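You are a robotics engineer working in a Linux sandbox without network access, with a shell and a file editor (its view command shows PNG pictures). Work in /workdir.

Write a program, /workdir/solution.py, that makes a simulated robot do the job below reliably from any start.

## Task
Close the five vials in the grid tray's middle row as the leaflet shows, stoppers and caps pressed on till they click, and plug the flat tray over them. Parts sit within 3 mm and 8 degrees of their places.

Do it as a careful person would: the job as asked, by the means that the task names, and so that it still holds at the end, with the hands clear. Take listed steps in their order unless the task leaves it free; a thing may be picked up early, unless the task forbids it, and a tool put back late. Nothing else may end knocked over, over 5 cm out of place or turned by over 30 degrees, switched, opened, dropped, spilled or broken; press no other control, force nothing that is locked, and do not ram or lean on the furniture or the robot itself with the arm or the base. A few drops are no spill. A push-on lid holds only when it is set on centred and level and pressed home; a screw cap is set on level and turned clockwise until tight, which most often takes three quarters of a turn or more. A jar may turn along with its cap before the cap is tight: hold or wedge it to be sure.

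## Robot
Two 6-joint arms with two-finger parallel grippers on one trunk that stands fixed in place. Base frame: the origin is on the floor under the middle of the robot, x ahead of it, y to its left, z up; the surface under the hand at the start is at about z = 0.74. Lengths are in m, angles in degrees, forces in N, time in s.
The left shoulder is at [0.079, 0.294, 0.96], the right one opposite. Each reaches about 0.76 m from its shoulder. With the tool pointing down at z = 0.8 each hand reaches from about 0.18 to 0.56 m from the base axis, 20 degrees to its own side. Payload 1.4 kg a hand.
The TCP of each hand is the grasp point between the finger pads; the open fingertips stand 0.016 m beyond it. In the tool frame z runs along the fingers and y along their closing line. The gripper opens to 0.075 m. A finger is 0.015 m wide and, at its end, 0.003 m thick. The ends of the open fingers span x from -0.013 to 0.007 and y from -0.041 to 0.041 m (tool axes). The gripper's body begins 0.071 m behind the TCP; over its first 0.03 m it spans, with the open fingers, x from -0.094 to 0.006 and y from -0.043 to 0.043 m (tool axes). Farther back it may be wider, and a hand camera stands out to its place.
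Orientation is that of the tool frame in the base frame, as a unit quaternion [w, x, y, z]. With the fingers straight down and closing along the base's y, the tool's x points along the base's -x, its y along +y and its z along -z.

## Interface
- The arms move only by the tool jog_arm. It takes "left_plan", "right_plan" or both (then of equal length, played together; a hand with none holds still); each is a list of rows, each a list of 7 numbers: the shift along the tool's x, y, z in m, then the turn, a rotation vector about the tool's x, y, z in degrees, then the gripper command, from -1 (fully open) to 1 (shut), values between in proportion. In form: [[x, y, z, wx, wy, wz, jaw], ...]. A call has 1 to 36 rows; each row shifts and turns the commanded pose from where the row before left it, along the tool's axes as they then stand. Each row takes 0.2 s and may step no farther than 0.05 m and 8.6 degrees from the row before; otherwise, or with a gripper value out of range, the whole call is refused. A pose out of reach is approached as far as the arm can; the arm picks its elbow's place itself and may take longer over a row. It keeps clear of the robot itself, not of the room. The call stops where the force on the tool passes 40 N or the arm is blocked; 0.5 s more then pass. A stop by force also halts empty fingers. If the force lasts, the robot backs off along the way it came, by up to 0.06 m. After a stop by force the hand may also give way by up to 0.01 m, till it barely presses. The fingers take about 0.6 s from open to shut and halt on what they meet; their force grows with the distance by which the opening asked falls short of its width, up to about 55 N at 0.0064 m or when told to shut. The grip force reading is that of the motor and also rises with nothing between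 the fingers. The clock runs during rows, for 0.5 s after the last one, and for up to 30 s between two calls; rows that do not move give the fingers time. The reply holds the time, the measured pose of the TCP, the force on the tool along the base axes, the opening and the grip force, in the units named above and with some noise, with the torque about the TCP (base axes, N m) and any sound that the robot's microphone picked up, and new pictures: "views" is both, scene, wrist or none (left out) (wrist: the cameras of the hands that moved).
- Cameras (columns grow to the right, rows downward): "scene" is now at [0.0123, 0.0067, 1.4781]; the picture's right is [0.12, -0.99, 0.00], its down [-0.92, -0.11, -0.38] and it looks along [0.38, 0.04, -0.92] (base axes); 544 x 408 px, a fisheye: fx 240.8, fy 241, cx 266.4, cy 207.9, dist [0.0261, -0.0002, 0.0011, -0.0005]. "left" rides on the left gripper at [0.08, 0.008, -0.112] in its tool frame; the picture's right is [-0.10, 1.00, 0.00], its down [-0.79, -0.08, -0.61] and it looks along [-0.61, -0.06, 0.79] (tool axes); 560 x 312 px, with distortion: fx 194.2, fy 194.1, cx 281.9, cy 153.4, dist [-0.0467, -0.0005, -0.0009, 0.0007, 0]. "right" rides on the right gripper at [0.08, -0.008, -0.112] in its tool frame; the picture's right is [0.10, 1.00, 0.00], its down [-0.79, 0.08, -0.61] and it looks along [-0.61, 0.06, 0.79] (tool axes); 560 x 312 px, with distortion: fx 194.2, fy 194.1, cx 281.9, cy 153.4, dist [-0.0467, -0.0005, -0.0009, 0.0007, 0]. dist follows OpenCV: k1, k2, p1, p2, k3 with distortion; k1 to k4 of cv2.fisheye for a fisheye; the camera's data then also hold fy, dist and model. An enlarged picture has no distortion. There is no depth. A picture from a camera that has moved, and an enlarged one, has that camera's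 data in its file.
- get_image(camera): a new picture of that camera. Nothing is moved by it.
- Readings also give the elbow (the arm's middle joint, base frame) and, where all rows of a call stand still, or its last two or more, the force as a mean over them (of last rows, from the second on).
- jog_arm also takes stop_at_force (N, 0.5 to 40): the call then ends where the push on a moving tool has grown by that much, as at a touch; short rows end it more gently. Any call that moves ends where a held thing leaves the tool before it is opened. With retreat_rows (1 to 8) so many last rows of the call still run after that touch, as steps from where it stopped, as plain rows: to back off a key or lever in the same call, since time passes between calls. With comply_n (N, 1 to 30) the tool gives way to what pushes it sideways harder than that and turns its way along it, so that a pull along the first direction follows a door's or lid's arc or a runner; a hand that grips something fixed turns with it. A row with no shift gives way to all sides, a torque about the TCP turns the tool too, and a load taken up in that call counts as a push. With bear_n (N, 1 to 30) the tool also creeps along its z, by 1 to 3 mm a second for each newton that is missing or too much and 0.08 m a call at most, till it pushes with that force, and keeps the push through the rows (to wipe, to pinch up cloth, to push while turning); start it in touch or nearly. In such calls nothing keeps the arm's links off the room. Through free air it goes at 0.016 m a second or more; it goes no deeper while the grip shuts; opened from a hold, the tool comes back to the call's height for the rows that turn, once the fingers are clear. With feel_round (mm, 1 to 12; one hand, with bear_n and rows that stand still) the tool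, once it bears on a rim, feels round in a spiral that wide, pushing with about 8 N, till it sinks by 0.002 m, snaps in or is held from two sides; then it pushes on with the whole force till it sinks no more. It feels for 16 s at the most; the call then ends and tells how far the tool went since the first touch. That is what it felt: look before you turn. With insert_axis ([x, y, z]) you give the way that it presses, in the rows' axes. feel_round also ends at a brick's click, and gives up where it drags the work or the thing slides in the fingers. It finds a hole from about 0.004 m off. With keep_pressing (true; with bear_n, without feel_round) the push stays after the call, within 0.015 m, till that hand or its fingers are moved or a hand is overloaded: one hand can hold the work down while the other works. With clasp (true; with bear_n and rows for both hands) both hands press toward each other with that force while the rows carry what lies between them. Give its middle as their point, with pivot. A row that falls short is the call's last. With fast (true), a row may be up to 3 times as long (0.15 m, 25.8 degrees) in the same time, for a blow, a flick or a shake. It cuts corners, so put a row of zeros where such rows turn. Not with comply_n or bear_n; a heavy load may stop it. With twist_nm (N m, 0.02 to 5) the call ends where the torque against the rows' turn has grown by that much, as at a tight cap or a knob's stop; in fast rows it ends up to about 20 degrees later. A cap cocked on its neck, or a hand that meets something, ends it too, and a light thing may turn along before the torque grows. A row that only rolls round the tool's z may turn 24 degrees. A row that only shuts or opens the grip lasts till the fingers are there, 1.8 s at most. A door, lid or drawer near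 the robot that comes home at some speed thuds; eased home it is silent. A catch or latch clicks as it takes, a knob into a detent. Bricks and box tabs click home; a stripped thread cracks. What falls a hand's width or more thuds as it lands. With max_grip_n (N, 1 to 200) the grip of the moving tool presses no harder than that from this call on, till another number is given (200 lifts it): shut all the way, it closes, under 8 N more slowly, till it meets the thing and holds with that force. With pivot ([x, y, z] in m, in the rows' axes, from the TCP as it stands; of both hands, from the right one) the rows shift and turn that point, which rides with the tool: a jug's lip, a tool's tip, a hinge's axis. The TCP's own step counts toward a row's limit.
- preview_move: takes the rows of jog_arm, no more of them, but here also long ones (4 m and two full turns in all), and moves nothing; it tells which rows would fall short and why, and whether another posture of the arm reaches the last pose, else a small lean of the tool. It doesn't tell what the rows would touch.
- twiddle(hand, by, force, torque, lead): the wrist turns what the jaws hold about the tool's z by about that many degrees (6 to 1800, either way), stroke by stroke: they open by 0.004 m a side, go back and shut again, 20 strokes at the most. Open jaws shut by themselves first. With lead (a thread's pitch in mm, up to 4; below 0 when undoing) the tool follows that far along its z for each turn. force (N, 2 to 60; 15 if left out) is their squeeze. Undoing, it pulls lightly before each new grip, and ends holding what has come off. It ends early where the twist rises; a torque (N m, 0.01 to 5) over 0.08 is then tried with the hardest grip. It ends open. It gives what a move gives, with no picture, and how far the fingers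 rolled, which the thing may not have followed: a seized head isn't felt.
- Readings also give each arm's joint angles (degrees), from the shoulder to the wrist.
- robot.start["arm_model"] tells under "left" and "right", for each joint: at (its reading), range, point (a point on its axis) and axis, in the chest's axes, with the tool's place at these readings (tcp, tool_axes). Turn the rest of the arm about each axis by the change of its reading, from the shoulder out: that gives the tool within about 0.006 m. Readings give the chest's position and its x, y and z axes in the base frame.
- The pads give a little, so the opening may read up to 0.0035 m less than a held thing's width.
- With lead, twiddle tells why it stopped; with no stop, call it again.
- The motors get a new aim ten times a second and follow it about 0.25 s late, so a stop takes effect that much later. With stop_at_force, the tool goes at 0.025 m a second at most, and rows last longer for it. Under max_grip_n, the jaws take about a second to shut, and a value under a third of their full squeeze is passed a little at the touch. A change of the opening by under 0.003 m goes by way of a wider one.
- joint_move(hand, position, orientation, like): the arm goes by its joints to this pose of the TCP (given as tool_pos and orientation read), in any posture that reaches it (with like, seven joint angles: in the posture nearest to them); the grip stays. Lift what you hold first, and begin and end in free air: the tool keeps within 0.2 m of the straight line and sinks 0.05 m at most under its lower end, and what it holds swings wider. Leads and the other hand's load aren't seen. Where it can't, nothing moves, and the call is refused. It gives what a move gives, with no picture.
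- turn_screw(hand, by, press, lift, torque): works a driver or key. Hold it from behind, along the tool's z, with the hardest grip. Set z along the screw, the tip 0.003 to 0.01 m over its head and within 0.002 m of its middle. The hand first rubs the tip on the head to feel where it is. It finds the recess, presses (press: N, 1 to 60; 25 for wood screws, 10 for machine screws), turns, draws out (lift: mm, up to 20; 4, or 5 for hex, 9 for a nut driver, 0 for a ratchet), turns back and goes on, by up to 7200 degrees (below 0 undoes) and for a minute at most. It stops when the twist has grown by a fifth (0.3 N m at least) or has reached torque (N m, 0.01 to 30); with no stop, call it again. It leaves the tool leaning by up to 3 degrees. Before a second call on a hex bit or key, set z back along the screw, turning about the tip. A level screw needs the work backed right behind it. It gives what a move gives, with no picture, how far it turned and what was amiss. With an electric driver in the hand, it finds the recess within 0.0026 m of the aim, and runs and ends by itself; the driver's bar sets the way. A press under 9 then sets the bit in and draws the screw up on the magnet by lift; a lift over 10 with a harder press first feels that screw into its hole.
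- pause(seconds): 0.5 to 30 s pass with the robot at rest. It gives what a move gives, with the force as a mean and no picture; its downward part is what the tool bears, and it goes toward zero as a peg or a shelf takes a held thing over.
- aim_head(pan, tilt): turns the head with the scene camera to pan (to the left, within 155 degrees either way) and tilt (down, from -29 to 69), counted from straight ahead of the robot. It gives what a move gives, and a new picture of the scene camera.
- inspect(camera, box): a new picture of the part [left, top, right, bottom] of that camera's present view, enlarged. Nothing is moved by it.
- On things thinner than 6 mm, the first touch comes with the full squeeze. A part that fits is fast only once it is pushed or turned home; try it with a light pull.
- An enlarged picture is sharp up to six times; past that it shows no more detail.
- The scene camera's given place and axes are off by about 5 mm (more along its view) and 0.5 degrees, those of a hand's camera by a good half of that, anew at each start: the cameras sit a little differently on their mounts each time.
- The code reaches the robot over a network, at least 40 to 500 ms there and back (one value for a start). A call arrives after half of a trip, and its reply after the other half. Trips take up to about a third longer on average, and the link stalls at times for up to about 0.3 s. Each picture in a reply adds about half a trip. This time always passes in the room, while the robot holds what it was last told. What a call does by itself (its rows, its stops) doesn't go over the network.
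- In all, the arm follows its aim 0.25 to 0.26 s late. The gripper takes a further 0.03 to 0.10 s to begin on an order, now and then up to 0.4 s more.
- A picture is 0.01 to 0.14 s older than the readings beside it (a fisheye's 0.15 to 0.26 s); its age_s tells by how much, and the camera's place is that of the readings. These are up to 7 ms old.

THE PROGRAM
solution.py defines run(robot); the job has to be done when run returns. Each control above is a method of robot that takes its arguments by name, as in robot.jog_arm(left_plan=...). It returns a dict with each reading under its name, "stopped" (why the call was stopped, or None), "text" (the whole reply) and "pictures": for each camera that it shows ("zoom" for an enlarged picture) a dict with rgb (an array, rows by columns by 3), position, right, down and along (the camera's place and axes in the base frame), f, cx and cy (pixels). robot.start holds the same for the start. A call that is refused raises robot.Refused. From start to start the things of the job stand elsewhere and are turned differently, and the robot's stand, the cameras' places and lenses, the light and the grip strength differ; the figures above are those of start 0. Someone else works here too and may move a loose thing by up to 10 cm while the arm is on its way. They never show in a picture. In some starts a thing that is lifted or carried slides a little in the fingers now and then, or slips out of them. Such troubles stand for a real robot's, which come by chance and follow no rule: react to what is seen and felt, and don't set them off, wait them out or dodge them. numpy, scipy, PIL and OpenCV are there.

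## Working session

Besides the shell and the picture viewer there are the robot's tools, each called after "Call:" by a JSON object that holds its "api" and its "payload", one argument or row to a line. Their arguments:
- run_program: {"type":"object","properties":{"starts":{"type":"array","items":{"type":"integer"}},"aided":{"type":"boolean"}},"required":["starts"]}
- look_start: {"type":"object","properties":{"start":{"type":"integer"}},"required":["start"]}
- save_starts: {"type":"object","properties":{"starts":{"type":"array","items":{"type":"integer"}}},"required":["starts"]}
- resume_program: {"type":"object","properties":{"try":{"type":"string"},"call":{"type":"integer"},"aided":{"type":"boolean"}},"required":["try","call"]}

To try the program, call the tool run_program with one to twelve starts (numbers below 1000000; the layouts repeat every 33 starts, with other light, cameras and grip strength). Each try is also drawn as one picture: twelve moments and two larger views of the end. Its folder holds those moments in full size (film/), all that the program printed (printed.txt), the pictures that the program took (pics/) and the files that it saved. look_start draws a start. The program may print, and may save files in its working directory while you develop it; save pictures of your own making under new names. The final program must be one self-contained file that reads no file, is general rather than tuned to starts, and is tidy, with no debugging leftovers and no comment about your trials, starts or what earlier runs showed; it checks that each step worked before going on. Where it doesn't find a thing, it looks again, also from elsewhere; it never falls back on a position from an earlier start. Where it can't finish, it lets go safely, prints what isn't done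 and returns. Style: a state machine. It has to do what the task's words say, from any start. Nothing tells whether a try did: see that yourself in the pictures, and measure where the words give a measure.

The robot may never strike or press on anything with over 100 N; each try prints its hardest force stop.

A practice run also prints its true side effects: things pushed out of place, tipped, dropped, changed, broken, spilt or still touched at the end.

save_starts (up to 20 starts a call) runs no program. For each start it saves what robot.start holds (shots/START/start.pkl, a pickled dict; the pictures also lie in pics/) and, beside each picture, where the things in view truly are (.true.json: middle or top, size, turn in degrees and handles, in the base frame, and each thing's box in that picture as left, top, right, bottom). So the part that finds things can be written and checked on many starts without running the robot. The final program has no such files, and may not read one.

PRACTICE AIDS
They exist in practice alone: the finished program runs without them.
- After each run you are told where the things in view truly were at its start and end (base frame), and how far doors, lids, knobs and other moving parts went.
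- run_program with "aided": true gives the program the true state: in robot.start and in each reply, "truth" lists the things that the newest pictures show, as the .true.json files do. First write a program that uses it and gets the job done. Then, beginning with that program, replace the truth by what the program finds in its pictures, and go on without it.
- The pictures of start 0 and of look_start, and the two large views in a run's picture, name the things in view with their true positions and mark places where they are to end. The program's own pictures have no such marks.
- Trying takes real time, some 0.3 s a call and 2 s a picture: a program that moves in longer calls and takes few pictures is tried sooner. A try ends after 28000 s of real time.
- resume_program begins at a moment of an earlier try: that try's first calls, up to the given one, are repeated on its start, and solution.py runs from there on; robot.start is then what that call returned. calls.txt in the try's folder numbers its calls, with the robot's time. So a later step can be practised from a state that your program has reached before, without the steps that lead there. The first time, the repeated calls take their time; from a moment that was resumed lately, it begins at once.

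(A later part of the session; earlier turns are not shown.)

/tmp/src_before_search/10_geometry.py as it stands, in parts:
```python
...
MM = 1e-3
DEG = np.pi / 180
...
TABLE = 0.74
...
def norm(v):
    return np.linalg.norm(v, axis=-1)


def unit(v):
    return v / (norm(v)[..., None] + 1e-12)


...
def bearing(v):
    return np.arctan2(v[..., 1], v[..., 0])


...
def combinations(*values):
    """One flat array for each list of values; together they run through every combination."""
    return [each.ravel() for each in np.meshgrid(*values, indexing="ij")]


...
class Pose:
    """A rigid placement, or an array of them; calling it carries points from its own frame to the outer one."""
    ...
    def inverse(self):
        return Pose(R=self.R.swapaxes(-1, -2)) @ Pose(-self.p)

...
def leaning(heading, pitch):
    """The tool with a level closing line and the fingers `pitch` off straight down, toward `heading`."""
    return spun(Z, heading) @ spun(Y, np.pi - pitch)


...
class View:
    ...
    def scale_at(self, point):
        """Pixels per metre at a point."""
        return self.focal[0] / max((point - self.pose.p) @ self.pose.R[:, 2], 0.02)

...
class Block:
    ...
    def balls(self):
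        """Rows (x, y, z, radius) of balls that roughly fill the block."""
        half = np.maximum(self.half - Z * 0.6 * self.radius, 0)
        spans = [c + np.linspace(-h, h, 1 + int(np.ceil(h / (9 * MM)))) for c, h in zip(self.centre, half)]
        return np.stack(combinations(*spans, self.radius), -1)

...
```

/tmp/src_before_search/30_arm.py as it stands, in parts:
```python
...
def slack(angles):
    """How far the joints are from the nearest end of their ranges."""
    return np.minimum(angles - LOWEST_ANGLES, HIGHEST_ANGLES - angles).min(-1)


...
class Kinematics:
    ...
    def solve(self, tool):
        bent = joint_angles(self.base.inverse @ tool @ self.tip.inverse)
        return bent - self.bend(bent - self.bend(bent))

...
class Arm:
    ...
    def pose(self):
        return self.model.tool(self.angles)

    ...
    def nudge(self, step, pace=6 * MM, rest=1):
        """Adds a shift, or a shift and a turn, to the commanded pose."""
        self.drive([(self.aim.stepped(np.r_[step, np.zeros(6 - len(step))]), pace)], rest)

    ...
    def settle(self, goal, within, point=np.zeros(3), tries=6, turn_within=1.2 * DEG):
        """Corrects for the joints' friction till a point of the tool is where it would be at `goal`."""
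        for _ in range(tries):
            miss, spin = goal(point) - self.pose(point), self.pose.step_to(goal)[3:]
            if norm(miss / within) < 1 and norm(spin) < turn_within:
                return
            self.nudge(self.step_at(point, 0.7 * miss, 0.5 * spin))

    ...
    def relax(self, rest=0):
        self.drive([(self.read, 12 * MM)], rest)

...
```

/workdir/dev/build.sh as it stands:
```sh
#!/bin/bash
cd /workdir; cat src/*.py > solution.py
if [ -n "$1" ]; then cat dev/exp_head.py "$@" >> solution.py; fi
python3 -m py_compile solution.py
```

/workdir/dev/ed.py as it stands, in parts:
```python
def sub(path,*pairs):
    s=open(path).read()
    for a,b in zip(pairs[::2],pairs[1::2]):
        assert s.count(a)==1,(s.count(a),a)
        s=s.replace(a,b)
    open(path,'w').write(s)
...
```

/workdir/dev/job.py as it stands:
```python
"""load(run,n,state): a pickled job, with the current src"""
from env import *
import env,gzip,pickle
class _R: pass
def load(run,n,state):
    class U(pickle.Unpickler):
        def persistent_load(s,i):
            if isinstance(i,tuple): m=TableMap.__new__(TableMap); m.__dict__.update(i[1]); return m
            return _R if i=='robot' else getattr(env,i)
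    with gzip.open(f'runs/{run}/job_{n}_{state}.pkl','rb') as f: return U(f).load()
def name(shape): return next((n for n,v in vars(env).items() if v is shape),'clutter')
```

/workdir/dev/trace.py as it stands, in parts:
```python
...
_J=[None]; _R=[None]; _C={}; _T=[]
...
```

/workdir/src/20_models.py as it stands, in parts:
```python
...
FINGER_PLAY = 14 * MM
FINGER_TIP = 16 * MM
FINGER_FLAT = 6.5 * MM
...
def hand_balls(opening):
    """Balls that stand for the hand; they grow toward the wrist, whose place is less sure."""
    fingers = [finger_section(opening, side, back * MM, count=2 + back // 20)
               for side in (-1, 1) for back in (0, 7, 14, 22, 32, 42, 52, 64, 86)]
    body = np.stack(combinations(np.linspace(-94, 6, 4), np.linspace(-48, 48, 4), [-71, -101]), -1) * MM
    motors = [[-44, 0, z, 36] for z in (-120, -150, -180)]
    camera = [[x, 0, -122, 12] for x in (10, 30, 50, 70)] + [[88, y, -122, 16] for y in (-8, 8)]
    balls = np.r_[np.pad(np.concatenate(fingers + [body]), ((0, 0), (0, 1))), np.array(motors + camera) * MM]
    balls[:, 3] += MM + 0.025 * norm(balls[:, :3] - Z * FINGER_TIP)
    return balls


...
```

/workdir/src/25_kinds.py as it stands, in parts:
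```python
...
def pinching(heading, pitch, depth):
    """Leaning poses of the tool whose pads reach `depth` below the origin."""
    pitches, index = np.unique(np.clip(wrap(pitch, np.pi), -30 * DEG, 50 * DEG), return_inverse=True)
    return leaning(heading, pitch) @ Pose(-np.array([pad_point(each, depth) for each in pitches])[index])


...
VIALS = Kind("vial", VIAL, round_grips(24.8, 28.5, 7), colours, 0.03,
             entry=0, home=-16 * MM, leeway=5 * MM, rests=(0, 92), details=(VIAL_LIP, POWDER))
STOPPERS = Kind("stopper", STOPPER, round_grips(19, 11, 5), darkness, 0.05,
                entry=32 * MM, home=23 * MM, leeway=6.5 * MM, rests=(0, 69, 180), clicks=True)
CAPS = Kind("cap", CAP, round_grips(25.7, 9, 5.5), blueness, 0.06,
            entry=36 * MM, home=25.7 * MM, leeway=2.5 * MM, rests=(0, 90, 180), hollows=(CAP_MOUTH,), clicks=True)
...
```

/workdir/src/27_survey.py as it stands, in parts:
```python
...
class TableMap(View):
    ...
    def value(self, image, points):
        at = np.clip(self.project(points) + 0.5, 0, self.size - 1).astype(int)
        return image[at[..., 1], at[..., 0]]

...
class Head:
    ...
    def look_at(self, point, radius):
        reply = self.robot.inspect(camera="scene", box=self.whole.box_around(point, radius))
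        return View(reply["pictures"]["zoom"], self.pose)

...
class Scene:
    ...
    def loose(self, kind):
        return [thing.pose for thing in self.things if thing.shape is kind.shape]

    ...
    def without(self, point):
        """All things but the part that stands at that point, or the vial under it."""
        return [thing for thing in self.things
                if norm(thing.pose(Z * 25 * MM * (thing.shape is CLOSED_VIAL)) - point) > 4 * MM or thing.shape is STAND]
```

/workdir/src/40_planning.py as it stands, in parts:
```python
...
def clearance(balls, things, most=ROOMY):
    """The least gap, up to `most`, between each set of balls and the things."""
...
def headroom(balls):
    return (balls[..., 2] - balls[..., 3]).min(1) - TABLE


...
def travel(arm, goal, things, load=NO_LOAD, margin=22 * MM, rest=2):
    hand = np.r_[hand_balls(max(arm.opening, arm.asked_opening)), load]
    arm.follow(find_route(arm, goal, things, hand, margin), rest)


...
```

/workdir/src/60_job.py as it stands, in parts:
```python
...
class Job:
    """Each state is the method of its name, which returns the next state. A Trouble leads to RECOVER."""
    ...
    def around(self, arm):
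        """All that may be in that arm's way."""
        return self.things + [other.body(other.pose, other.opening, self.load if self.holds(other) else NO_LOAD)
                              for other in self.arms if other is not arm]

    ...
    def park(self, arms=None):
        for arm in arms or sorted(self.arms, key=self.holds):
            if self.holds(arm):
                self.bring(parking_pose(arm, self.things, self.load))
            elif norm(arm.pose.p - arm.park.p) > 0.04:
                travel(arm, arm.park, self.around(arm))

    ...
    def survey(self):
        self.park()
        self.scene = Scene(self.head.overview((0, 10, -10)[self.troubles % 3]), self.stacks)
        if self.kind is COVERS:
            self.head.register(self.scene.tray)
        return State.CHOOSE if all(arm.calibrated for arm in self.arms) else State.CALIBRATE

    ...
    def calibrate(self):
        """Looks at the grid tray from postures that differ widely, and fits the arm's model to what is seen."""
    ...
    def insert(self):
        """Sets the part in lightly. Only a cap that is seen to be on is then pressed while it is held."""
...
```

View /workdir/pics/a.png

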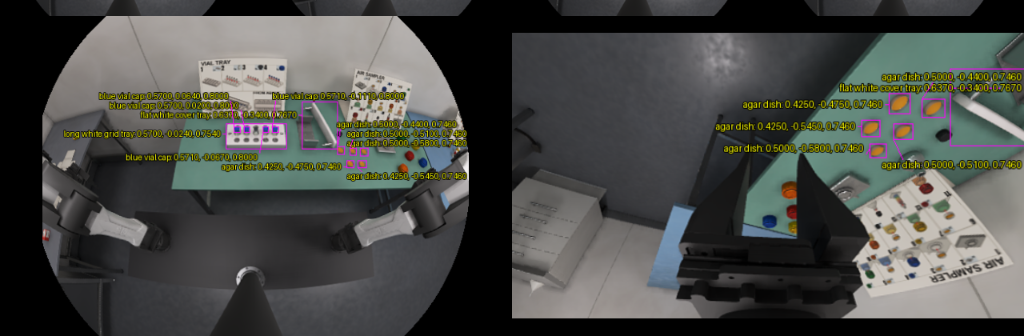

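```bash
cd /workdir && cat dev/exp_head.py | head -60; cat dev/c3.py; sed -n '150,285p' src/27_survey.py
```

```text
import sys, pickle; sys.path.insert(0,'/workdir/dev')
from base import Rec
np.set_printoptions(suppress=True,precision=1,linewidth=200)
def setup(job): job.stacks[:]=3; return State.SURVEY
        guesses = seek(self, image, STAND.outline, Pose(places[:1]), places - places[0], 5 * MM, 0.05) if len(places) else []
        if cover is not None:
            beneath = Pose([[*cover(SLAB.centre)[:2], TABLE]])
            guesses += seek(self, image, STAND.outline, beneath, disc(np.eye(3), 30 * MM, 3 * MM), 4 * MM, 0.05)
        matches = [match_edges(self, image, STAND.outline, guess, self.ON_TABLE / 3, (6 * MM, 3 * MM, 0), 0.12)
                   for guess in guesses]
        return best_of(match for match in matches if match.share > 0.4 and match.count > 20).pose

    def value(self, image, points):
        at = np.clip(self.project(points) + 0.5, 0, self.size - 1).astype(int)
        return image[at[..., 1], at[..., 0]]

    def spots(self, kind, largest=1.0):
        """The middles of the patches that have the colour of a small part and, up to that factor, its size."""
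        grey = (abs(self.red - 0.26) < 0.13) & (abs(self.blue - 0.09) < 0.17)
        mask, least, most = {CAPS: (self.blue > 0.45, 350, 1000), VIALS: (grey & (self.light > -0.08), 170, 800),
                             STOPPERS: (grey & (self.light < -0.5), 170, 520)}[kind]
        mask = opened(mask & self.clear, 7) & cv2.dilate(self.top, np.ones((9, 9)))
        return [patch.mean(0) for patch in self.patches(mask, least * MM ** 2 / largest, most * MM ** 2 * largest)]

    def find_parts(self):
        """The small parts that stand upright on the table."""
        things = []
        for kind, height in ((CAPS, 7 * MM), (VIALS, 13 * MM), (STOPPERS, 9 * MM)):
            image = kind.feature(self.rgb)
            for spot in self.spots(kind):
                match = match_edges(self, image, kind.shape.outline, Pose(self.on_level(spot, TABLE + height) - Z * height),
                                    self.ON_TABLE * [1, 1, 1, 1, 1, 1e-3], (4 * MM, 0), 2 * kind.contrast)
                if match.share > 0.57:
                    things.append(Thing(kind.shape, match.pose))
                    self.hide(*things[-1], 3)
        return things

    def find_clutter(self):
        """Upright cylinders round all that is neither table nor a known thing, and tall boxes for the large."""
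        things, eye = [], self.pose.p
        for patch in self.patches(opened(~self.bare & self.clear & self.top, 7), 2.5e-4):
            points = self.on_level(patch, TABLE)
            frame = spun(Z, bearing(points.mean(0) - eye)) + [*eye[:2], TABLE]
            local = frame.inverse(points)
            (near, right, _), (far, left, _) = local.min(0), local.max(0)
            radius = (left - right) / 2
            if radius < 55 * MM:
                height = max(1.3 * (far - near - 2 * radius) / far * (eye[2] - TABLE), 10 * MM) + 6 * MM
                block = Block((radius / MM + 2, 0), (radius / MM + 2, height / MM))
                things.append(Thing(Shape(block), frame @ Pose([near + radius, left - radius, 0])))
            else:
                half = np.ptp(points, axis=0) / 2
                block = Block((1, 0), (1, min(2 * half.max() / MM, 280)), half=half[:2] / MM)
                things.append(Thing(Shape(block), Pose(points.min(0) + half)))
        return things


def find_leaflet(view, tray):
    """The board that stands behind the tray, or None."""
    image = whiteness(view.rgb)
    guesses = spun(Z, both_ways(15 * DEG, 3 * DEG)) @ LEAFLET_LEAN + [tray.p[0] + 0.13, tray.p[1], TABLE]
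    guess = seek(view, image, LEAFLET.outline, guesses, disc(np.eye(3), 0.22, 7 * MM), 9 * MM, 0.05)[0]
    match = match_edges(view, image, LEAFLET.outline, guess, TableMap.ON_TABLE, (20 * MM, 10 * MM, 0), 0.08)
    return match.pose if match.share > 0.35 else None


class Head:
    """The head camera, which looks down on the table."""

    def __init__(self, robot):
        self.robot, self.whole, self.pose = robot, None, None

    def overview(self, pan):
        """The whole picture, and enlarged tiles of the table."""
        self.whole = View(self.robot.aim_head(pan=pan, tilt=66)["pictures"]["scene"])
        self.pose = self.whole.pose
        return [self.whole] + [self.look_at(WORKSPACE_MIDDLE + [x, y, 0], 0.21)
                               for x in (-0.19, 0.12) for y in (0.36, 0.01, -0.34)]

    def look_at(self, point, radius):
        reply = self.robot.inspect(camera="scene", box=self.whole.box_around(point, radius))
        return View(reply["pictures"]["zoom"], self.pose)

    def look_over(self, tray):
        return self.look_at(tray(Z * 50 * MM), 0.175)

    def register(self, tray):
        """Corrects the camera's pose by the grid tray, which now holds all its vials."""
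        view = self.look_over(tray)
        view.hide(CLOSED_ROW, tray)
        self.pose = tray @ sight_tray(view, tray).inverse @ view.pose


class Scene:
    """What stands on the table, as the head camera shows it. `stacks` counts the parts on each of the five seats."""

    def __init__(self, views, stacks):
        self.map = chart = TableMap(views, WORKSPACE_MIDDLE, WORKSPACE_HALF)
        self.things = [Thing(TRUNK, Pose())]
        match = find_tray(chart, WORKSPACE_MIDDLE, 0.25, chart.ON_TABLE)
        if match is None:
            raise Trouble("the grid tray is not to be seen")
        self.tray = match.pose
        self.white = np.median(chart.value(chart.light + chart.red, self.tray((HOLES[1:5] + HOLES[5:9]) / 2)))
        self.add(TRAY, self.tray)
        for seat in np.flatnonzero(stacks):
            self.add(CLOSED_VIAL, self.tray @ Pose(HOLES[seat]))
        views[0].hide(TRAY, self.tray, 0)
        self.add(LEAFLET, find_leaflet(views[0], self.tray), 4)
        cover = chart.find_cover(self.white)
        self.add(COVER, cover)
        self.add(STAND, chart.find_stand(cover))
        self.things += chart.find_parts()
        self.things += chart.find_clutter()

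    def add(self, shape, pose, border=2):
        if pose is not None:
            self.things.append(Thing(shape, pose))
            self.map.hide(shape, pose, border)

    def loose(self, kind):
        return [thing.pose for thing in self.things if thing.shape is kind.shape]

    def hiding_places(self, kind):
        """Where a missing part may be: at patches of its colour, on the grid tray, or anywhere else on the table."""
        spots = [self.map.on_level(spot, TABLE) for spot in self.map.spots(kind, 2.5)] if kind in SMALL_PARTS else []
        y, x = combinations(np.linspace(0.36, -0.36, 5), [-0.22, -0.08, 0.06])
        return [*(spot for spot in spots if norm(spot - self.tray.p) < 0.45), *self.tray(SOCKETS / 2),
                *np.c_[x, y, 0 * x + TABLE - TRAY_TOP] + self.tray.p]

    def replace(self, shape, pose):
        """Puts a part in the place of whatever loose thing was taken to be there."""
        sure, inside = {TRAY, STAND, COVER, CLOSED_VIAL} - {shape}, pose(shape.balls[:, :3])
        self.things = [Thing(shape, pose)] + [thing for thing in self.things if thing.shape in sure
                                              or thing.shape.distance(thing.pose.inverse(inside)).min() > 3 * MM]

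    def without(self, point):
        """All things but the part that stands at that point, or the vial under it."""
        return [thing for thing in self.things
                if norm(thing.pose(Z * 25 * MM * (thing.shape is CLOSED_VIAL)) - point) > 4 * MM or thing.shape is STAND]
```

```bash
cd /workdir && cat > dev/e5.py <<'E'
def run(robot):
    _R[0]=robot=Rec(robot); job=_J[0]=Job(robot); L,R=job.arms
    job.survey()
    # side views of the left hand by the right camera
    for slant,roll in ((50,0),):
        tool=leaning(0,slant*DEG)+[0.50,0.16,0.98]
        travel(L,tool,job.things,rest=4)
        cam=L.pose([0.088,0.008,-0.122])
        for hd,pt in ((75,40),(45,40)):
            o=leaning(hd*DEG,pt*DEG); o=o+(cam-(o@R.mount@Pose([0,-0.04,0.26])).p)
            print('slack',slack(R.model.solve(o))/DEG)
            try:
                travel(R,o,job.around(R),rest=4)
                v=R.look_at(cam,0.06); cv2.imwrite(f'side{hd}.png',v.rgb[...,::-1].astype('uint8'))
                print('scale',v.scale_at(cam), unit(L.pose.inverse(v.pose.p)-L.pose.inverse(cam)))
            except Trouble as t: print(t)
        job.park([R])
        v=job.head.look_at(cam,0.06); cv2.imwrite('head.png',v.rgb[...,::-1].astype('uint8')); print('scale',v.scale_at(cam))
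    job.survey(); job.calibrate()
    # lower the left camera on a free spot of the table
    for slant in (62,70,85):
        hd,x,y=combinations(np.arange(-30,31,10)*DEG,np.arange(0.42,0.66,0.02),np.arange(0.1,0.5,0.02))
        tools=leaning(hd,slant*DEG+0*hd); tools=tools+(np.c_[x-0.14,y,0*x+TABLE+0.03]-tools(np.array([0.088,0.008,-0.122])))
        q=L.model.solve(tools); b=L.model.balls(q,hand_balls(0.03)); ch=job.scene.map
        ok=(slack(q)>8*DEG)&(ch.value(cv2.erode(ch.top,np.ones((41,41))),tools(np.array([0.088,0.008,-0.122]))*[1,1,0]+Z*TABLE)>0)
        g=clearance(b-[0,0,0.02,0],job.things)*ok; tool=tools[g.argmax()]
        L.asked_opening=0.03; travel(L,tool,job.things,rest=3); L.settle(tool,1.5*MM); out=[]
        for i in range(22):
            L.nudge(-1.5*MM*Z,rest=2); out.append('(%.1f %.1f|%.1f)'%((L.pose([0.088,0.008,-0.122])[2]-TABLE)*1e3,180-L.pose.tilt/DEG,L.force[2]))
            if L.force[2]>9: break
        print(slant,'gap %.0f'%(g.max()*1e3),'tip %.0f'%((L.pose(FINGER_TIP*Z+FINGER_FLAT*X)[2]-TABLE)*1e3),*out); L.relax(); L.nudge(40*MM*Z)
E
dev/build.sh dev/trace.py dev/e5.py
```

```text
(no output)
```

Call:
{"api": "run_program", "payload": {
  "starts": [4,13],
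  "aided": true
}}

```text
start 4: the program ran to its end; ended at 193 s after 104 calls; force stops 0; side effects: none; picture: runs/030_start4/film.png
truly, at the start (base frame, m): long white grid tray middle [0.531, 0.056, 0.754], turned 94.0 degrees; powder vial middle [0.418, 0.342, 0.764], turned -56.0 degrees; powder vial middle [0.297, 0.387, 0.764], turned -107.0 degrees; powder vial middle [0.379, 0.258, 0.764], turned -41.0 degrees; powder vial middle [0.561, 0.39, 0.764], turned 99.0 degrees; powder vial middle [0.321, 0.254, 0.764], turned 176.0 degrees; flat white cover tray middle [0.52, -0.264, 0.774], turned -2.0 degrees; long grey stopper middle [0.464, 0.247, 0.746], turned -80.0 degrees; blue vial cap middle [0.392, -0.022, 0.747], turned 38.0 degrees; long grey stopper middle [0.421, 0.124, 0.746], turned 166.0 degrees; blue vial cap middle [0.329, 0.128, 0.747], turned 20.0 degrees; long grey stopper middle [0.426, 0.26, 0.746], turned -5.0 degrees; blue vial cap middle [0.311, -0.014, 0.747], turned -36.0 degrees; long grey stopper middle [0.428, -0.069, 0.746], turned 173.0 degrees; blue vial cap middle [0.343, 0.061, 0.747], turned -57.0 degrees; long grey stopper middle [0.535, 0.332, 0.746], turned 172.0 degrees
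truly, at the end (base frame, m): long white grid tray middle [0.531, 0.056, 0.754], turned 94.0 degrees; powder vial middle [0.418, 0.342, 0.764], turned -56.0 degrees; powder vial middle [0.297, 0.387, 0.764], turned -107.0 degrees; powder vial middle [0.379, 0.258, 0.764], turned -41.0 degrees; powder vial middle [0.561, 0.39, 0.764], turned 99.0 degrees; powder vial middle [0.321, 0.254, 0.764], turned 176.0 degrees; flat white cover tray middle [0.52, -0.264, 0.774], turned -2.0 degrees; blue vial cap middle [0.392, -0.022, 0.747], turned 38.0 degrees; long grey stopper middle [0.421, 0.124, 0.746], turned 166.0 degrees; blue vial cap middle [0.329, 0.128, 0.747], turned 20.0 degrees; blue vial cap middle [0.311, -0.014, 0.747], turned -36.0 degrees; blue vial cap middle [0.343, 0.061, 0.747], turned -57.0 degrees; blue vial cap middle [0.361, -0.077, 0.747], turned 93.0 degrees; leaflet middle [0.744, 0.13, 0.873], turned -92.0 degrees; agar dish middle [0.375, -0.445, 0.746], turned 90.0 degrees; agar dish middle [0.375, -0.375, 0.746], turned 90.0 degrees
#0 t=0 SURVEY vial [0 0 0 0 0]
   seen [5, 5, 5, 1] tray [533.5  63.3 768. ] 93.4
slack 26.06022655128409
scale 2605.698519036953 [-0.1 -0.9 -0.4]
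slack 24.059212798240914
scale 2603.566597438705 [ 0.1 -0.7 -0.7]
scale 3510.4007299206414
#18 t=44 SURVEY vial [0 0 0 0 0]
   seen [5, 5, 5, 1] tray [533.5  63.3 768. ] 93.4
#26 t=50 CALIBRATE vial [0 0 0 0 0]
   learn 12.5 0.2
   learn 3.7 0.2
   learn 2.4 0.6
   learn 3.2 2.4
   learn 1.0 0.5
   learn 2.7 2.0
   learn 1.6 1.1
#43 t=106 SURVEY vial [0 0 0 0 0]
   seen [5, 5, 5, 1] tray [533.5  63.3 768. ] 93.4
   errors [ 0.1 -0.8  0.6  1.1 -1.4  2.4  0.1 -0.3  0.  -0.1 -0.2] [13.1 11.1 -0.6] mount [-1.3  1.   3.5]
62 gap 30 tip 18 (28.6 61.9|4.1) (26.5 62.0|4.0) (25.7 62.0|3.7) (23.6 62.0|4.0) (22.8 62.0|4.1) (21.6 62.0|3.7) (19.6 61.8|3.9) (18.7 62.0|3.9) (16.9 62.0|3.8) (15.7 61.8|3.9) (13.4 61.8|4.1) (12.3 61.8|4.9) (11.6 61.8|13.7)
70 gap 30 tip 42 (29.2 70.1|3.8) (26.9 69.9|4.2) (25.3 70.0|4.0) (23.5 70.0|4.4) (23.0 70.0|3.9) (21.5 70.0|4.1) (19.5 70.0|4.4) (17.9 70.0|4.2) (17.1 70.2|4.2) (15.9 70.0|4.1) (14.1 70.0|4.0) (12.8 70.0|8.9) (12.3 70.0|18.0)
85 gap 35 tip 83 (28.3 84.8|3.7) (26.5 84.8|4.2) (25.0 84.7|4.1) (23.2 84.8|4.2) (22.4 84.8|4.2) (19.0 84.9|4.2) (17.8 85.0|3.7) (16.4 85.0|4.2) (14.8 85.0|4.3) (13.8 85.0|3.7) (13.3 85.1|7.8) (13.0 85.3|10.3)

start 13: the program ran to its end; ended at 182 s after 101 calls; force stops 0; side effects: none; picture: runs/030_start13/film.png
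truly, at the start (base frame, m): long white grid tray middle [0.547, 0.131, 0.754], turned -90.0 degrees; powder vial middle [0.454, 0.418, 0.764], turned -80.0 degrees; powder vial middle [0.354, 0.39, 0.764], turned -160.0 degrees; powder vial middle [0.56, 0.409, 0.764], turned -169.0 degrees; powder vial middle [0.607, 0.307, 0.764], turned 149.0 degrees; powder vial middle [0.501, 0.316, 0.764], turned 66.0 degrees; flat white cover tray middle [0.632, -0.095, 0.779], turned 170.0 degrees; long grey stopper middle [0.379, 0.217, 0.746], turned -59.0 degrees; blue vial cap middle [0.404, 0.278, 0.747], turned -24.0 degrees; long grey stopper middle [0.413, 0.115, 0.746], turned 39.0 degrees; blue vial cap middle [0.345, -0.036, 0.747], turned -158.0 degrees; long grey stopper middle [0.352, 0.33, 0.746], turned -95.0 degrees; blue vial cap middle [0.374, -0.104, 0.747], turned 154.0 degrees; long grey stopper middle [0.357, 0.093, 0.746], turned 102.0 degrees; blue vial cap middle [0.336, 0.266, 0.747], turned -116.0 degrees; long grey stopper middle [0.455, 0.154, 0.746], turned -11.0 degrees
truly, at the end (base frame, m): long white grid tray middle [0.547, 0.131, 0.754], turned -90.0 degrees; powder vial middle [0.454, 0.418, 0.764], turned -80.0 degrees; powder vial middle [0.354, 0.39, 0.764], turned -160.0 degrees; powder vial middle [0.56, 0.409, 0.764], turned -169.0 degrees; powder vial middle [0.607, 0.307, 0.764], turned 149.0 degrees; powder vial middle [0.501, 0.316, 0.764], turned 66.0 degrees; flat white cover tray middle [0.632, -0.095, 0.779], turned 170.0 degrees; long grey stopper middle [0.379, 0.217, 0.746], turned -59.0 degrees; blue vial cap middle [0.404, 0.278, 0.747], turned -24.0 degrees; long grey stopper middle [0.413, 0.115, 0.746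], turned 39.0 degrees; blue vial cap middle [0.345, -0.036, 0.747], turned -158.0 degrees; blue vial cap middle [0.374, -0.104, 0.747], turned 154.0 degrees; long grey stopper middle [0.357, 0.093, 0.746], turned 102.0 degrees; blue vial cap middle [0.336, 0.266, 0.747], turned -116.0 degrees; long grey stopper middle [0.455, 0.154, 0.746], turned -11.0 degrees; blue vial cap middle [0.412, 0.004, 0.747], turned -112.0 degrees
#0 t=0 SURVEY vial [0 0 0 0 0]
   seen [5, 5, 5, 1] tray [552.9 131.4 768. ] 90.2
slack 25.8443997444463
scale 2595.2167750664375 [-0.1 -0.9 -0.4]
slack 23.911986795981502
scale 2605.8034674862915 [ 0.1 -0.7 -0.7]
scale 3491.5040104514364
#18 t=42 SURVEY vial [0 0 0 0 0]
   seen [5, 5, 5, 1] tray [552.9 131.3 768. ] 90.2
#26 t=48 CALIBRATE vial [0 0 0 0 0]
   learn 26.7 0.1
   learn 4.9 0.9
   learn 1.7 0.4
   learn 3.1 0.8
   learn 1.4 0.8
   learn 0.6 0.2
   learn 1.2 0.7
#43 t=103 SURVEY vial [0 0 0 0 0]
   seen [5, 5, 5, 1] tray [552.9 131.3 768. ] 90.2
   errors [ 0.2 -1.1  0.1 -3.7  0.2  0.2  0.2 -0.1 -0.1 -0.1 -0.6] [-7.5 -1.7  0.3] mount [ 1.7 -3.9 -0.4]
62 gap 23 tip 18 (28.7 62.0|3.6) (27.8 62.0|3.6) (25.7 61.8|3.9) (24.0 61.8|3.6) (22.5 61.8|3.2) (20.5 61.7|4.0) (18.2 61.8|3.8) (17.7 61.9|4.3) (15.7 61.9|4.4) (14.2 61.9|3.7) (12.4 61.7|4.1) (12.0 61.7|7.1) (11.6 61.7|13.1)
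70 gap 28 tip 41 (29.1 69.7|3.8) (28.5 69.7|3.7) (25.8 69.7|3.9) (24.2 69.6|3.9) (23.3 69.7|3.5) (22.5 69.7|4.0) (20.5 69.7|3.8) (19.0 69.7|4.0) (16.6 69.7|3.7) (15.2 69.7|4.3) (14.1 69.6|4.1) (12.8 69.6|6.2) (12.4 69.6|11.1)
85 gap 31 tip 84 (28.1 84.9|4.1) (26.3 84.8|4.5) (24.7 84.8|4.1) (22.6 84.9|3.9) (21.3 84.9|4.4) (20.7 84.9|4.1) (19.1 84.8|4.2) (18.2 84.8|3.5) (16.1 84.8|4.1) (14.7 84.9|4.3) (14.1 84.8|5.7) (13.7 85.2|8.3) (13.2 85.6|12.8)
```

```bash
cd /workdir && python3 - <<'E'
import cv2,numpy as np
a=[cv2.imread(f'/workdir/runs/030_start4/{n}.png') for n in ('side75','side45','head')]
a[2]=cv2.resize(a[2],(312,312))
im=np.hstack(a); im=(255*(im/255.)**0.6).astype('uint8')
cv2.imwrite('/workdir/pics/a.png',im)
E
```

```text
(no output)
```

View /workdir/pics/a.png

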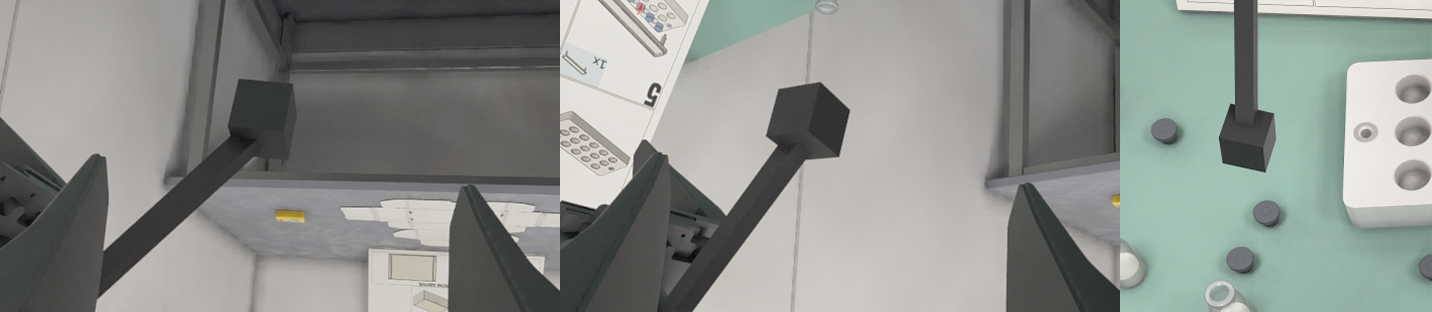

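```bash
cd /workdir && export OMP_NUM_THREADS=1 OPENBLAS_NUM_THREADS=1 && cat dev/ed.py && python3 - <<'E'
import sys; sys.path.insert(0,'dev')
from ed import *
sub('src/20_models.py',"""    camera = [[x, 0, -122, 12] for x in (10, 30, 50, 70)] + [[88, y, -122, 16] for y in (-8, 8)]
    balls = np.r_[np.pad(np.concatenate(fingers + [body]), ((0, 0), (0, 1))), np.array(motors + camera) * MM]
""","""    stalk = [[x, 0, -122, 10] for x in (10, 30, 50, 70)]
    camera = [[88 + x, y, z - 122, 5.5] for x, z in ((7, 1), (-1, 7), (-7, -1), (1, -7)) for y in (-12, 12)]
    balls = np.r_[np.pad(np.concatenate(fingers + [body]), ((0, 0), (0, 1))), np.array(motors + stalk + camera) * MM]
""")
E
cat > dev/t39.py <<'E'
"""t39.py RUN n kind_index: feasible grips of the loose parts"""
from job import *
j=load(sys.argv[1],int(sys.argv[2]),'choose'); k=j.kind
for part in j.scene.loose(k):
  things=j.scene.without(part.p); print('part',part.p*1e3,[(name(s),(p.p*1e3).round().tolist(),round(bearing(p.R[:,0])/DEG)) for s,p in things if norm(p.p-part.p)<0.25])
  for arm in j.arms:
    hd,sl=combinations(np.arange(-90,91,2.5)*DEG,np.arange(30,61,2.5)*DEG)
    h,d={VIALS:(28.5,7),STOPPERS:(11,5),CAPS:(9,5.5)}[k]
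    tools=pinching(hd,sl,d*MM)+Z*h*MM+part.p; q=arm.model.solve(tools); ok=np.flatnonzero(slack(q)>-3*DEG)
    if not len(ok): continue
    hand=hand_balls(k.grips.widths[0]+FINGER_PLAY); b=arm.model.balls(q[ok],hand)
    g=clearance(b,things); hr=headroom(b[:,np.flatnonzero(hand[:,2]<-0.03)]); out=[]
    for i,gg,hh,bb in zip(ok,g,hr,b):
        if min(gg,hh)<-6*MM: continue
        los=[]
        for up in (0,k.shape.height/2+18*MM):
            s=np.linspace(tools[i](arm.mount.p)+Z*up,part(k.shape.centre),60)[None,4:-6]
            los.append(clearance(np.insert(s,3,0,axis=2),things)[0]*1e3)
        w=min(things,key=lambda t:clearance(bb[None],[t])[0])
        print(arm.side,'hd %.1f sl %.1f slack %.1f gap %.1f %s head %.1f'%(hd[i]/DEG,sl[i]/DEG,slack(q[i])/DEG,gg*1e3,name(w.shape),hh*1e3),'los',np.array(los),'lift slack %.1f'%(slack(arm.model.solve(tools[i]+Z*0.04))/DEG))
E
cd dev; python3 t39.py 024_start19 802; python3 t39.py 029_start1 1000
```

```text
def sub(path,*pairs):
    s=open(path).read()
    for a,b in zip(pairs[::2],pairs[1::2]):
        assert s.count(a)==1,(s.count(a),a)
        s=s.replace(a,b)
    open(path,'w').write(s)
def between(path,a,b,new):
    s=open(path).read(); i=s.index(a); j=s.index(b,i) if b else len(s)
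    open(path,'w').write(s[:i]+new+s[j:])
part [706.9   4.1 740. ] [('TRAY', [613.0, -72.0, 768.0], 90), ('CLOSED_VIAL', [612.0, -160.0, 768.0], 90), ('CLOSED_VIAL', [613.0, -116.0, 768.0], 90), ('CLOSED_VIAL', [613.0, -72.0, 768.0], 90), ('CLOSED_VIAL', [613.0, -28.0, 768.0], 90), ('CLOSED_VIAL', [613.0, 16.0, 768.0], 90), ('LEAFLET', [741.0, -11.0, 740.0], 0)]
part [ 704.  -218.9  740. ] [('TRAY', [566.0, -22.0, 768.0], 90), ('CLOSED_VIAL', [566.0, -110.0, 768.0], 90), ('CLOSED_VIAL', [566.0, -66.0, 768.0], 90), ('CLOSED_VIAL', [566.0, -22.0, 768.0], 90), ('COVER', [624.0, -309.0, 768.0], 15), ('STAND', [588.0, -276.0, 740.0], 0)]
right hd -15.0 sl 47.5 slack 7.4 gap -4.6 STAND head 20.1 los [23.1 24.6] lift slack 6.0
right hd -15.0 sl 50.0 slack 14.7 gap -5.2 STAND head 13.1 los [22.7 24.2] lift slack 14.0
right hd -15.0 sl 52.5 slack 20.5 gap -5.6 TRAY head 6.0 los [22.4 23.8] lift slack 20.4
right hd -15.0 sl 55.0 slack 25.3 gap -5.8 TRAY head -1.0 los [22.1 23.4] lift slack 25.5
right hd -12.5 sl 45.0 slack -0.3 gap -2.6 STAND head 27.1 los [22.6 24.3] lift slack -3.2
right hd -12.5 sl 47.5 slack 9.8 gap -3.5 STAND head 20.1 los [22.2 23.9] lift slack 8.6
right hd -12.5 sl 50.0 slack 16.6 gap -4.2 STAND head 13.1 los [21.9 23.4] lift slack 16.1
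right hd -12.5 sl 52.5 slack 22.2 gap -5.1 STAND head 6.0 los [21.5 23. ] lift slack 22.1
right hd -12.5 sl 55.0 slack 26.9 gap -5.9 STAND head -1.0 los [21.2 22.6] lift slack 27.2
right hd -10.0 sl 45.0 slack 2.5 gap -3.5 STAND head 27.1 los [21.8 23.6] lift slack 0.2
right hd -10.0 sl 47.5 slack 11.7 gap -2.4 STAND head 20.1 los [21.4 23.1] lift slack 10.6
right hd -10.0 sl 50.0 slack 18.3 gap -3.0 STAND head 13.1 los [21.  22.7] lift slack 17.8
right hd -10.0 sl 52.5 slack 23.7 gap -3.9 STAND head 6.0 los [20.6 22.2] lift slack 23.6
right hd -10.0 sl 55.0 slack 28.2 gap -4.7 STAND head -1.0 los [20.2 21.8] lift slack 28.6
right hd -7.5 sl 45.0 slack 4.7 gap -5.0 STAND head 27.1 los [21.  22.9] lift slack 2.6
right hd -7.5 sl 47.5 slack 13.3 gap -3.9 STAND head 20.1 los [20.5 22.4] lift slack 12.2
right hd -7.5 sl 50.0 slack 19.6 gap -2.9 STAND head 13.1 los [20.  21.9] lift slack 19.2
right hd -7.5 sl 52.5 slack 24.9 gap -2.6 STAND head 6.0 los [19.6 21.4] lift slack 24.9
right hd -7.5 sl 55.0 slack 29.4 gap -3.4 STAND head -1.0 los [19.2 20.9] lift slack 29.7
right hd -5.0 sl 47.5 slack 14.5 gap -5.5 STAND head 20.1 los [19.5 21.7] lift slack 13.6
right hd -5.0 sl 50.0 slack 20.7 gap -4.5 STAND head 13.1 los [19.  21.1] lift slack 20.3
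right hd -5.0 sl 52.5 slack 25.9 gap -3.3 STAND head 6.0 los [18.6 20.6] lift slack 25.9
right hd -5.0 sl 55.0 slack 30.3 gap -2.2 STAND head -1.0 los [18.2 20.1] lift slack 30.7
right hd -2.5 sl 45.0 slack 7.5 gap -5.0 STAND head 27.1 los [19.2 20.6] lift slack 5.7
right hd -2.5 sl 52.5 slack 26.7 gap -5.0 STAND head 6.0 los [17.6 19.8] lift slack 26.7
right hd -2.5 sl 55.0 slack 31.1 gap -3.9 STAND head -1.0 los [16.8 19.2] lift slack 31.4
right hd 0.0 sl 45.0 slack 8.4 gap -3.3 STAND head 27.1 los [18.3 18.6] lift slack 6.7
right hd 0.0 sl 47.5 slack 16.2 gap -4.4 STAND head 20.1 los [17.7 18.7] lift slack 15.3
right hd 0.0 sl 50.0 slack 22.2 gap -5.4 STAND head 13.1 los [17.1 18.7] lift slack 21.8
right hd 0.0 sl 55.0 slack 31.6 gap -5.6 STAND head -1.0 los [13.8 18.3] lift slack 32.0
right hd 2.5 sl 42.5 slack -2.8 gap -5.6 STAND head 34.0 los [16.6 16.6] lift slack -7.2
right hd 2.5 sl 45.0 slack 9.0 gap -4.1 STAND head 27.1 los [16.6 16.6] lift slack 7.3
right hd 2.5 sl 47.5 slack 16.7 gap -2.6 STAND head 20.1 los [16.7 16.7] lift slack 15.8
right hd 2.5 sl 50.0 slack 22.6 gap -3.6 STAND head 13.1 los [16.  16.7] lift slack 22.2
right hd 2.5 sl 52.5 slack 27.7 gap -4.8 STAND head 6.0 los [14.5 16.7] lift slack 27.7
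right hd 2.5 sl 55.0 slack 32.0 gap -5.9 STAND head -1.0 los [11.6 16.7] lift slack 32.4
right hd 5.0 sl 47.5 slack 16.9 gap -4.8 STAND head 20.1 los [14.6 14.6] lift slack 16.1
right hd 5.0 sl 50.0 slack 22.8 gap -3.5 STAND head 13.1 los [14.6 14.6] lift slack 22.5
right hd 5.0 sl 52.5 slack 27.9 gap -3.3 STAND head 6.0 los [12.9 14.7] lift slack 27.9
right hd 5.0 sl 55.0 slack 32.2 gap -4.0 STAND head -1.0 los [10.2 14.7] lift slack 32.6
right hd 7.5 sl 42.5 slack -2.2 gap -5.7 STAND head 34.0 los [12.5 12.5] lift slack -6.4
right hd 7.5 sl 45.0 slack 9.3 gap -5.4 STAND head 27.1 los [12.5 12.5] lift slack 7.7
right hd 7.5 sl 50.0 slack 22.8 gap -5.8 STAND head 13.1 los [12.5 12.5] lift slack 22.5
right hd 7.5 sl 52.5 slack 27.9 gap -4.3 STAND head 6.0 los [11.7 12.6] lift slack 27.9
right hd 7.5 sl 55.0 slack 32.2 gap -4.5 STAND head -1.0 los [ 9.2 12.6] lift slack 32.6
right hd 10.0 sl 45.0 slack 9.0 gap -5.8 STAND head 27.1 los [10.4 10.4] lift slack 7.4
right hd 10.0 sl 47.5 slack 16.7 gap -4.5 STAND head 20.1 los [10.4 10.4] lift slack 15.9
right hd 10.0 sl 50.0 slack 22.7 gap -5.8 STAND head 13.1 los [10.4 10.4] lift slack 22.3
right hd 10.0 sl 55.0 slack 32.1 gap -5.3 STAND head -1.0 los [ 8.5 10.5] lift slack 32.4
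right hd 12.5 sl 47.5 slack 16.3 gap -5.5 STAND head 20.1 los [8.3 8.3] lift slack 15.4
right hd 12.5 sl 50.0 slack 22.3 gap -4.2 STAND head 13.1 los [8.3 8.3] lift slack 21.9
right hd 12.5 sl 52.5 slack 27.4 gap -4.8 STAND head 6.0 los [8.3 8.3] lift slack 27.4
right hd 15.0 sl 45.0 slack 7.7 gap -5.1 STAND head 27.1 los [6.2 6.2] lift slack 5.9
right hd 15.0 sl 50.0 slack 21.7 gap -5.5 STAND head 13.1 los [6.2 6.2] lift slack 21.3
right hd 15.0 sl 52.5 slack 26.8 gap -4.1 STAND head 6.0 los [6.2 6.2] lift slack 26.8
right hd 15.0 sl 55.0 slack 31.2 gap -3.6 STAND head -1.0 los [6.2 6.2] lift slack 31.6
right hd 17.5 sl 45.0 slack 6.5 gap -3.7 STAND head 27.1 los [4. 4.] lift slack 4.6
right hd 17.5 sl 47.5 slack 14.7 gap -5.1 STAND head 20.1 los [4.1 4.1] lift slack 13.7
right hd 17.5 sl 52.5 slack 26.1 gap -5.5 STAND head 6.0 los [4.1 4.1] lift slack 26.1
right hd 17.5 sl 55.0 slack 30.5 gap -4.2 STAND head -1.0 los [4.1 4.1] lift slack 30.8
right hd 20.0 sl 45.0 slack 4.9 gap -2.2 STAND head 27.1 los [1.8 1.8] lift slack 2.9
right hd 20.0 sl 47.5 slack 13.5 gap -3.7 STAND head 20.1 los [2. 2.] lift slack 12.5
right hd 20.0 sl 50.0 slack 19.8 gap -4.9 STAND head 13.1 los [2.1 2.1] lift slack 19.3
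right hd 20.0 sl 55.0 slack 29.6 gap -5.7 STAND head -1.0 los [2. 2.] lift slack 29.9
right hd 22.5 sl 45.0 slack 2.9 gap -0.7 STAND head 27.1 los [-0. -0.] lift slack 0.6
right hd 22.5 sl 47.5 slack 12.0 gap -2.1 STAND head 20.1 los [0.3 0.3] lift slack 10.9
right hd 22.5 sl 50.0 slack 18.5 gap -3.3 STAND head 13.1 los [0.2 0.2] lift slack 18.0
right hd 22.5 sl 52.5 slack 23.9 gap -4.7 STAND head 6.0 los [0.1 0.1] lift slack 23.9
right hd 25.0 sl 45.0 slack 0.2 gap 0.9 STAND head 27.1 los [-1.4 -1.4] lift slack -2.6
right hd 25.0 sl 47.5 slack 10.1 gap -0.5 STAND head 20.1 los [-1.5 -1.5] lift slack 8.9
right hd 25.0 sl 50.0 slack 16.9 gap -1.7 STAND head 13.1 los [-1.6 -1.6] lift slack 16.4
right hd 25.0 sl 52.5 slack 22.5 gap -4.6 STAND head 6.0 los [-1.7 -1.7] lift slack 22.4
right hd 27.5 sl 47.5 slack 7.8 gap 1.2 STAND head 20.1 los [-3.3 -3.3] lift slack 6.4
right hd 27.5 sl 50.0 slack 15.0 gap -1.1 STAND head 13.1 los [-3.4 -3.4] lift slack 14.4
right hd 27.5 sl 52.5 slack 20.8 gap -3.8 STAND head 6.0 los [-3.5 -3.5] lift slack 20.7
right hd 30.0 sl 47.5 slack 4.9 gap 1.4 STAND head 20.1 los [-3. -3.] lift slack 3.3
right hd 30.0 sl 50.0 slack 12.7 gap -0.4 STAND head 13.1 los [-3.2 -3.2] lift slack 12.0
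right hd 30.0 sl 52.5 slack 18.8 gap -1.9 STAND head 6.0 los [-3.4 -3.4] lift slack 18.6
right hd 30.0 sl 55.0 slack 23.7 gap -3.6 STAND head -1.0 los [-3.5 -3.5] lift slack 24.0
right hd 32.5 sl 47.5 slack 1.2 gap 1.4 STAND head 20.1 los [-3.7 -3.7] lift slack -0.9
right hd 32.5 sl 50.0 slack 10.0 gap -1.4 STAND head 13.1 los [-3.9 -3.9] lift slack 9.1
right hd 32.5 sl 52.5 slack 16.4 gap -1.5 STAND head 6.0 los [-3.9 -3.9] lift slack 16.2
right hd 32.5 sl 55.0 slack 21.6 gap -3.0 STAND head -1.0 los [-3.8 -3.8] lift slack 21.8
right hd 35.0 sl 50.0 slack 6.5 gap -1.4 STAND head 13.1 los [-3.7 -3.7] lift slack 5.5
right hd 35.0 sl 52.5 slack 13.6 gap -3.9 STAND head 6.0 los [-3.4 -3.4] lift slack 13.3
right hd 35.0 sl 55.0 slack 19.1 gap -3.0 STAND head -1.0 los [-3.3 -3.3] lift slack 19.2
right hd 37.5 sl 50.0 slack 2.2 gap -1.4 STAND head 13.1 los [-3.4 -3.4] lift slack 0.8
right hd 37.5 sl 52.5 slack 10.2 gap -4.3 STAND head 6.0 los [-3.2 -3.2] lift slack 9.8
right hd 37.5 sl 55.0 slack 16.1 gap -4.7 STAND head -1.0 los [-3.2 -3.2] lift slack 16.2
right hd 40.0 sl 52.5 slack 6.0 gap -4.3 STAND head 6.0 los [-3.2 -3.2] lift slack 5.4
right hd 42.5 sl 52.5 slack 0.3 gap -3.3 STAND head 6.0 los [-3.3 -3.3] lift slack -0.6
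right hd 45.0 sl 55.0 slack 2.6 gap -4.9 STAND head -1.0 los [-3.6 -3.6] lift slack 2.4
```

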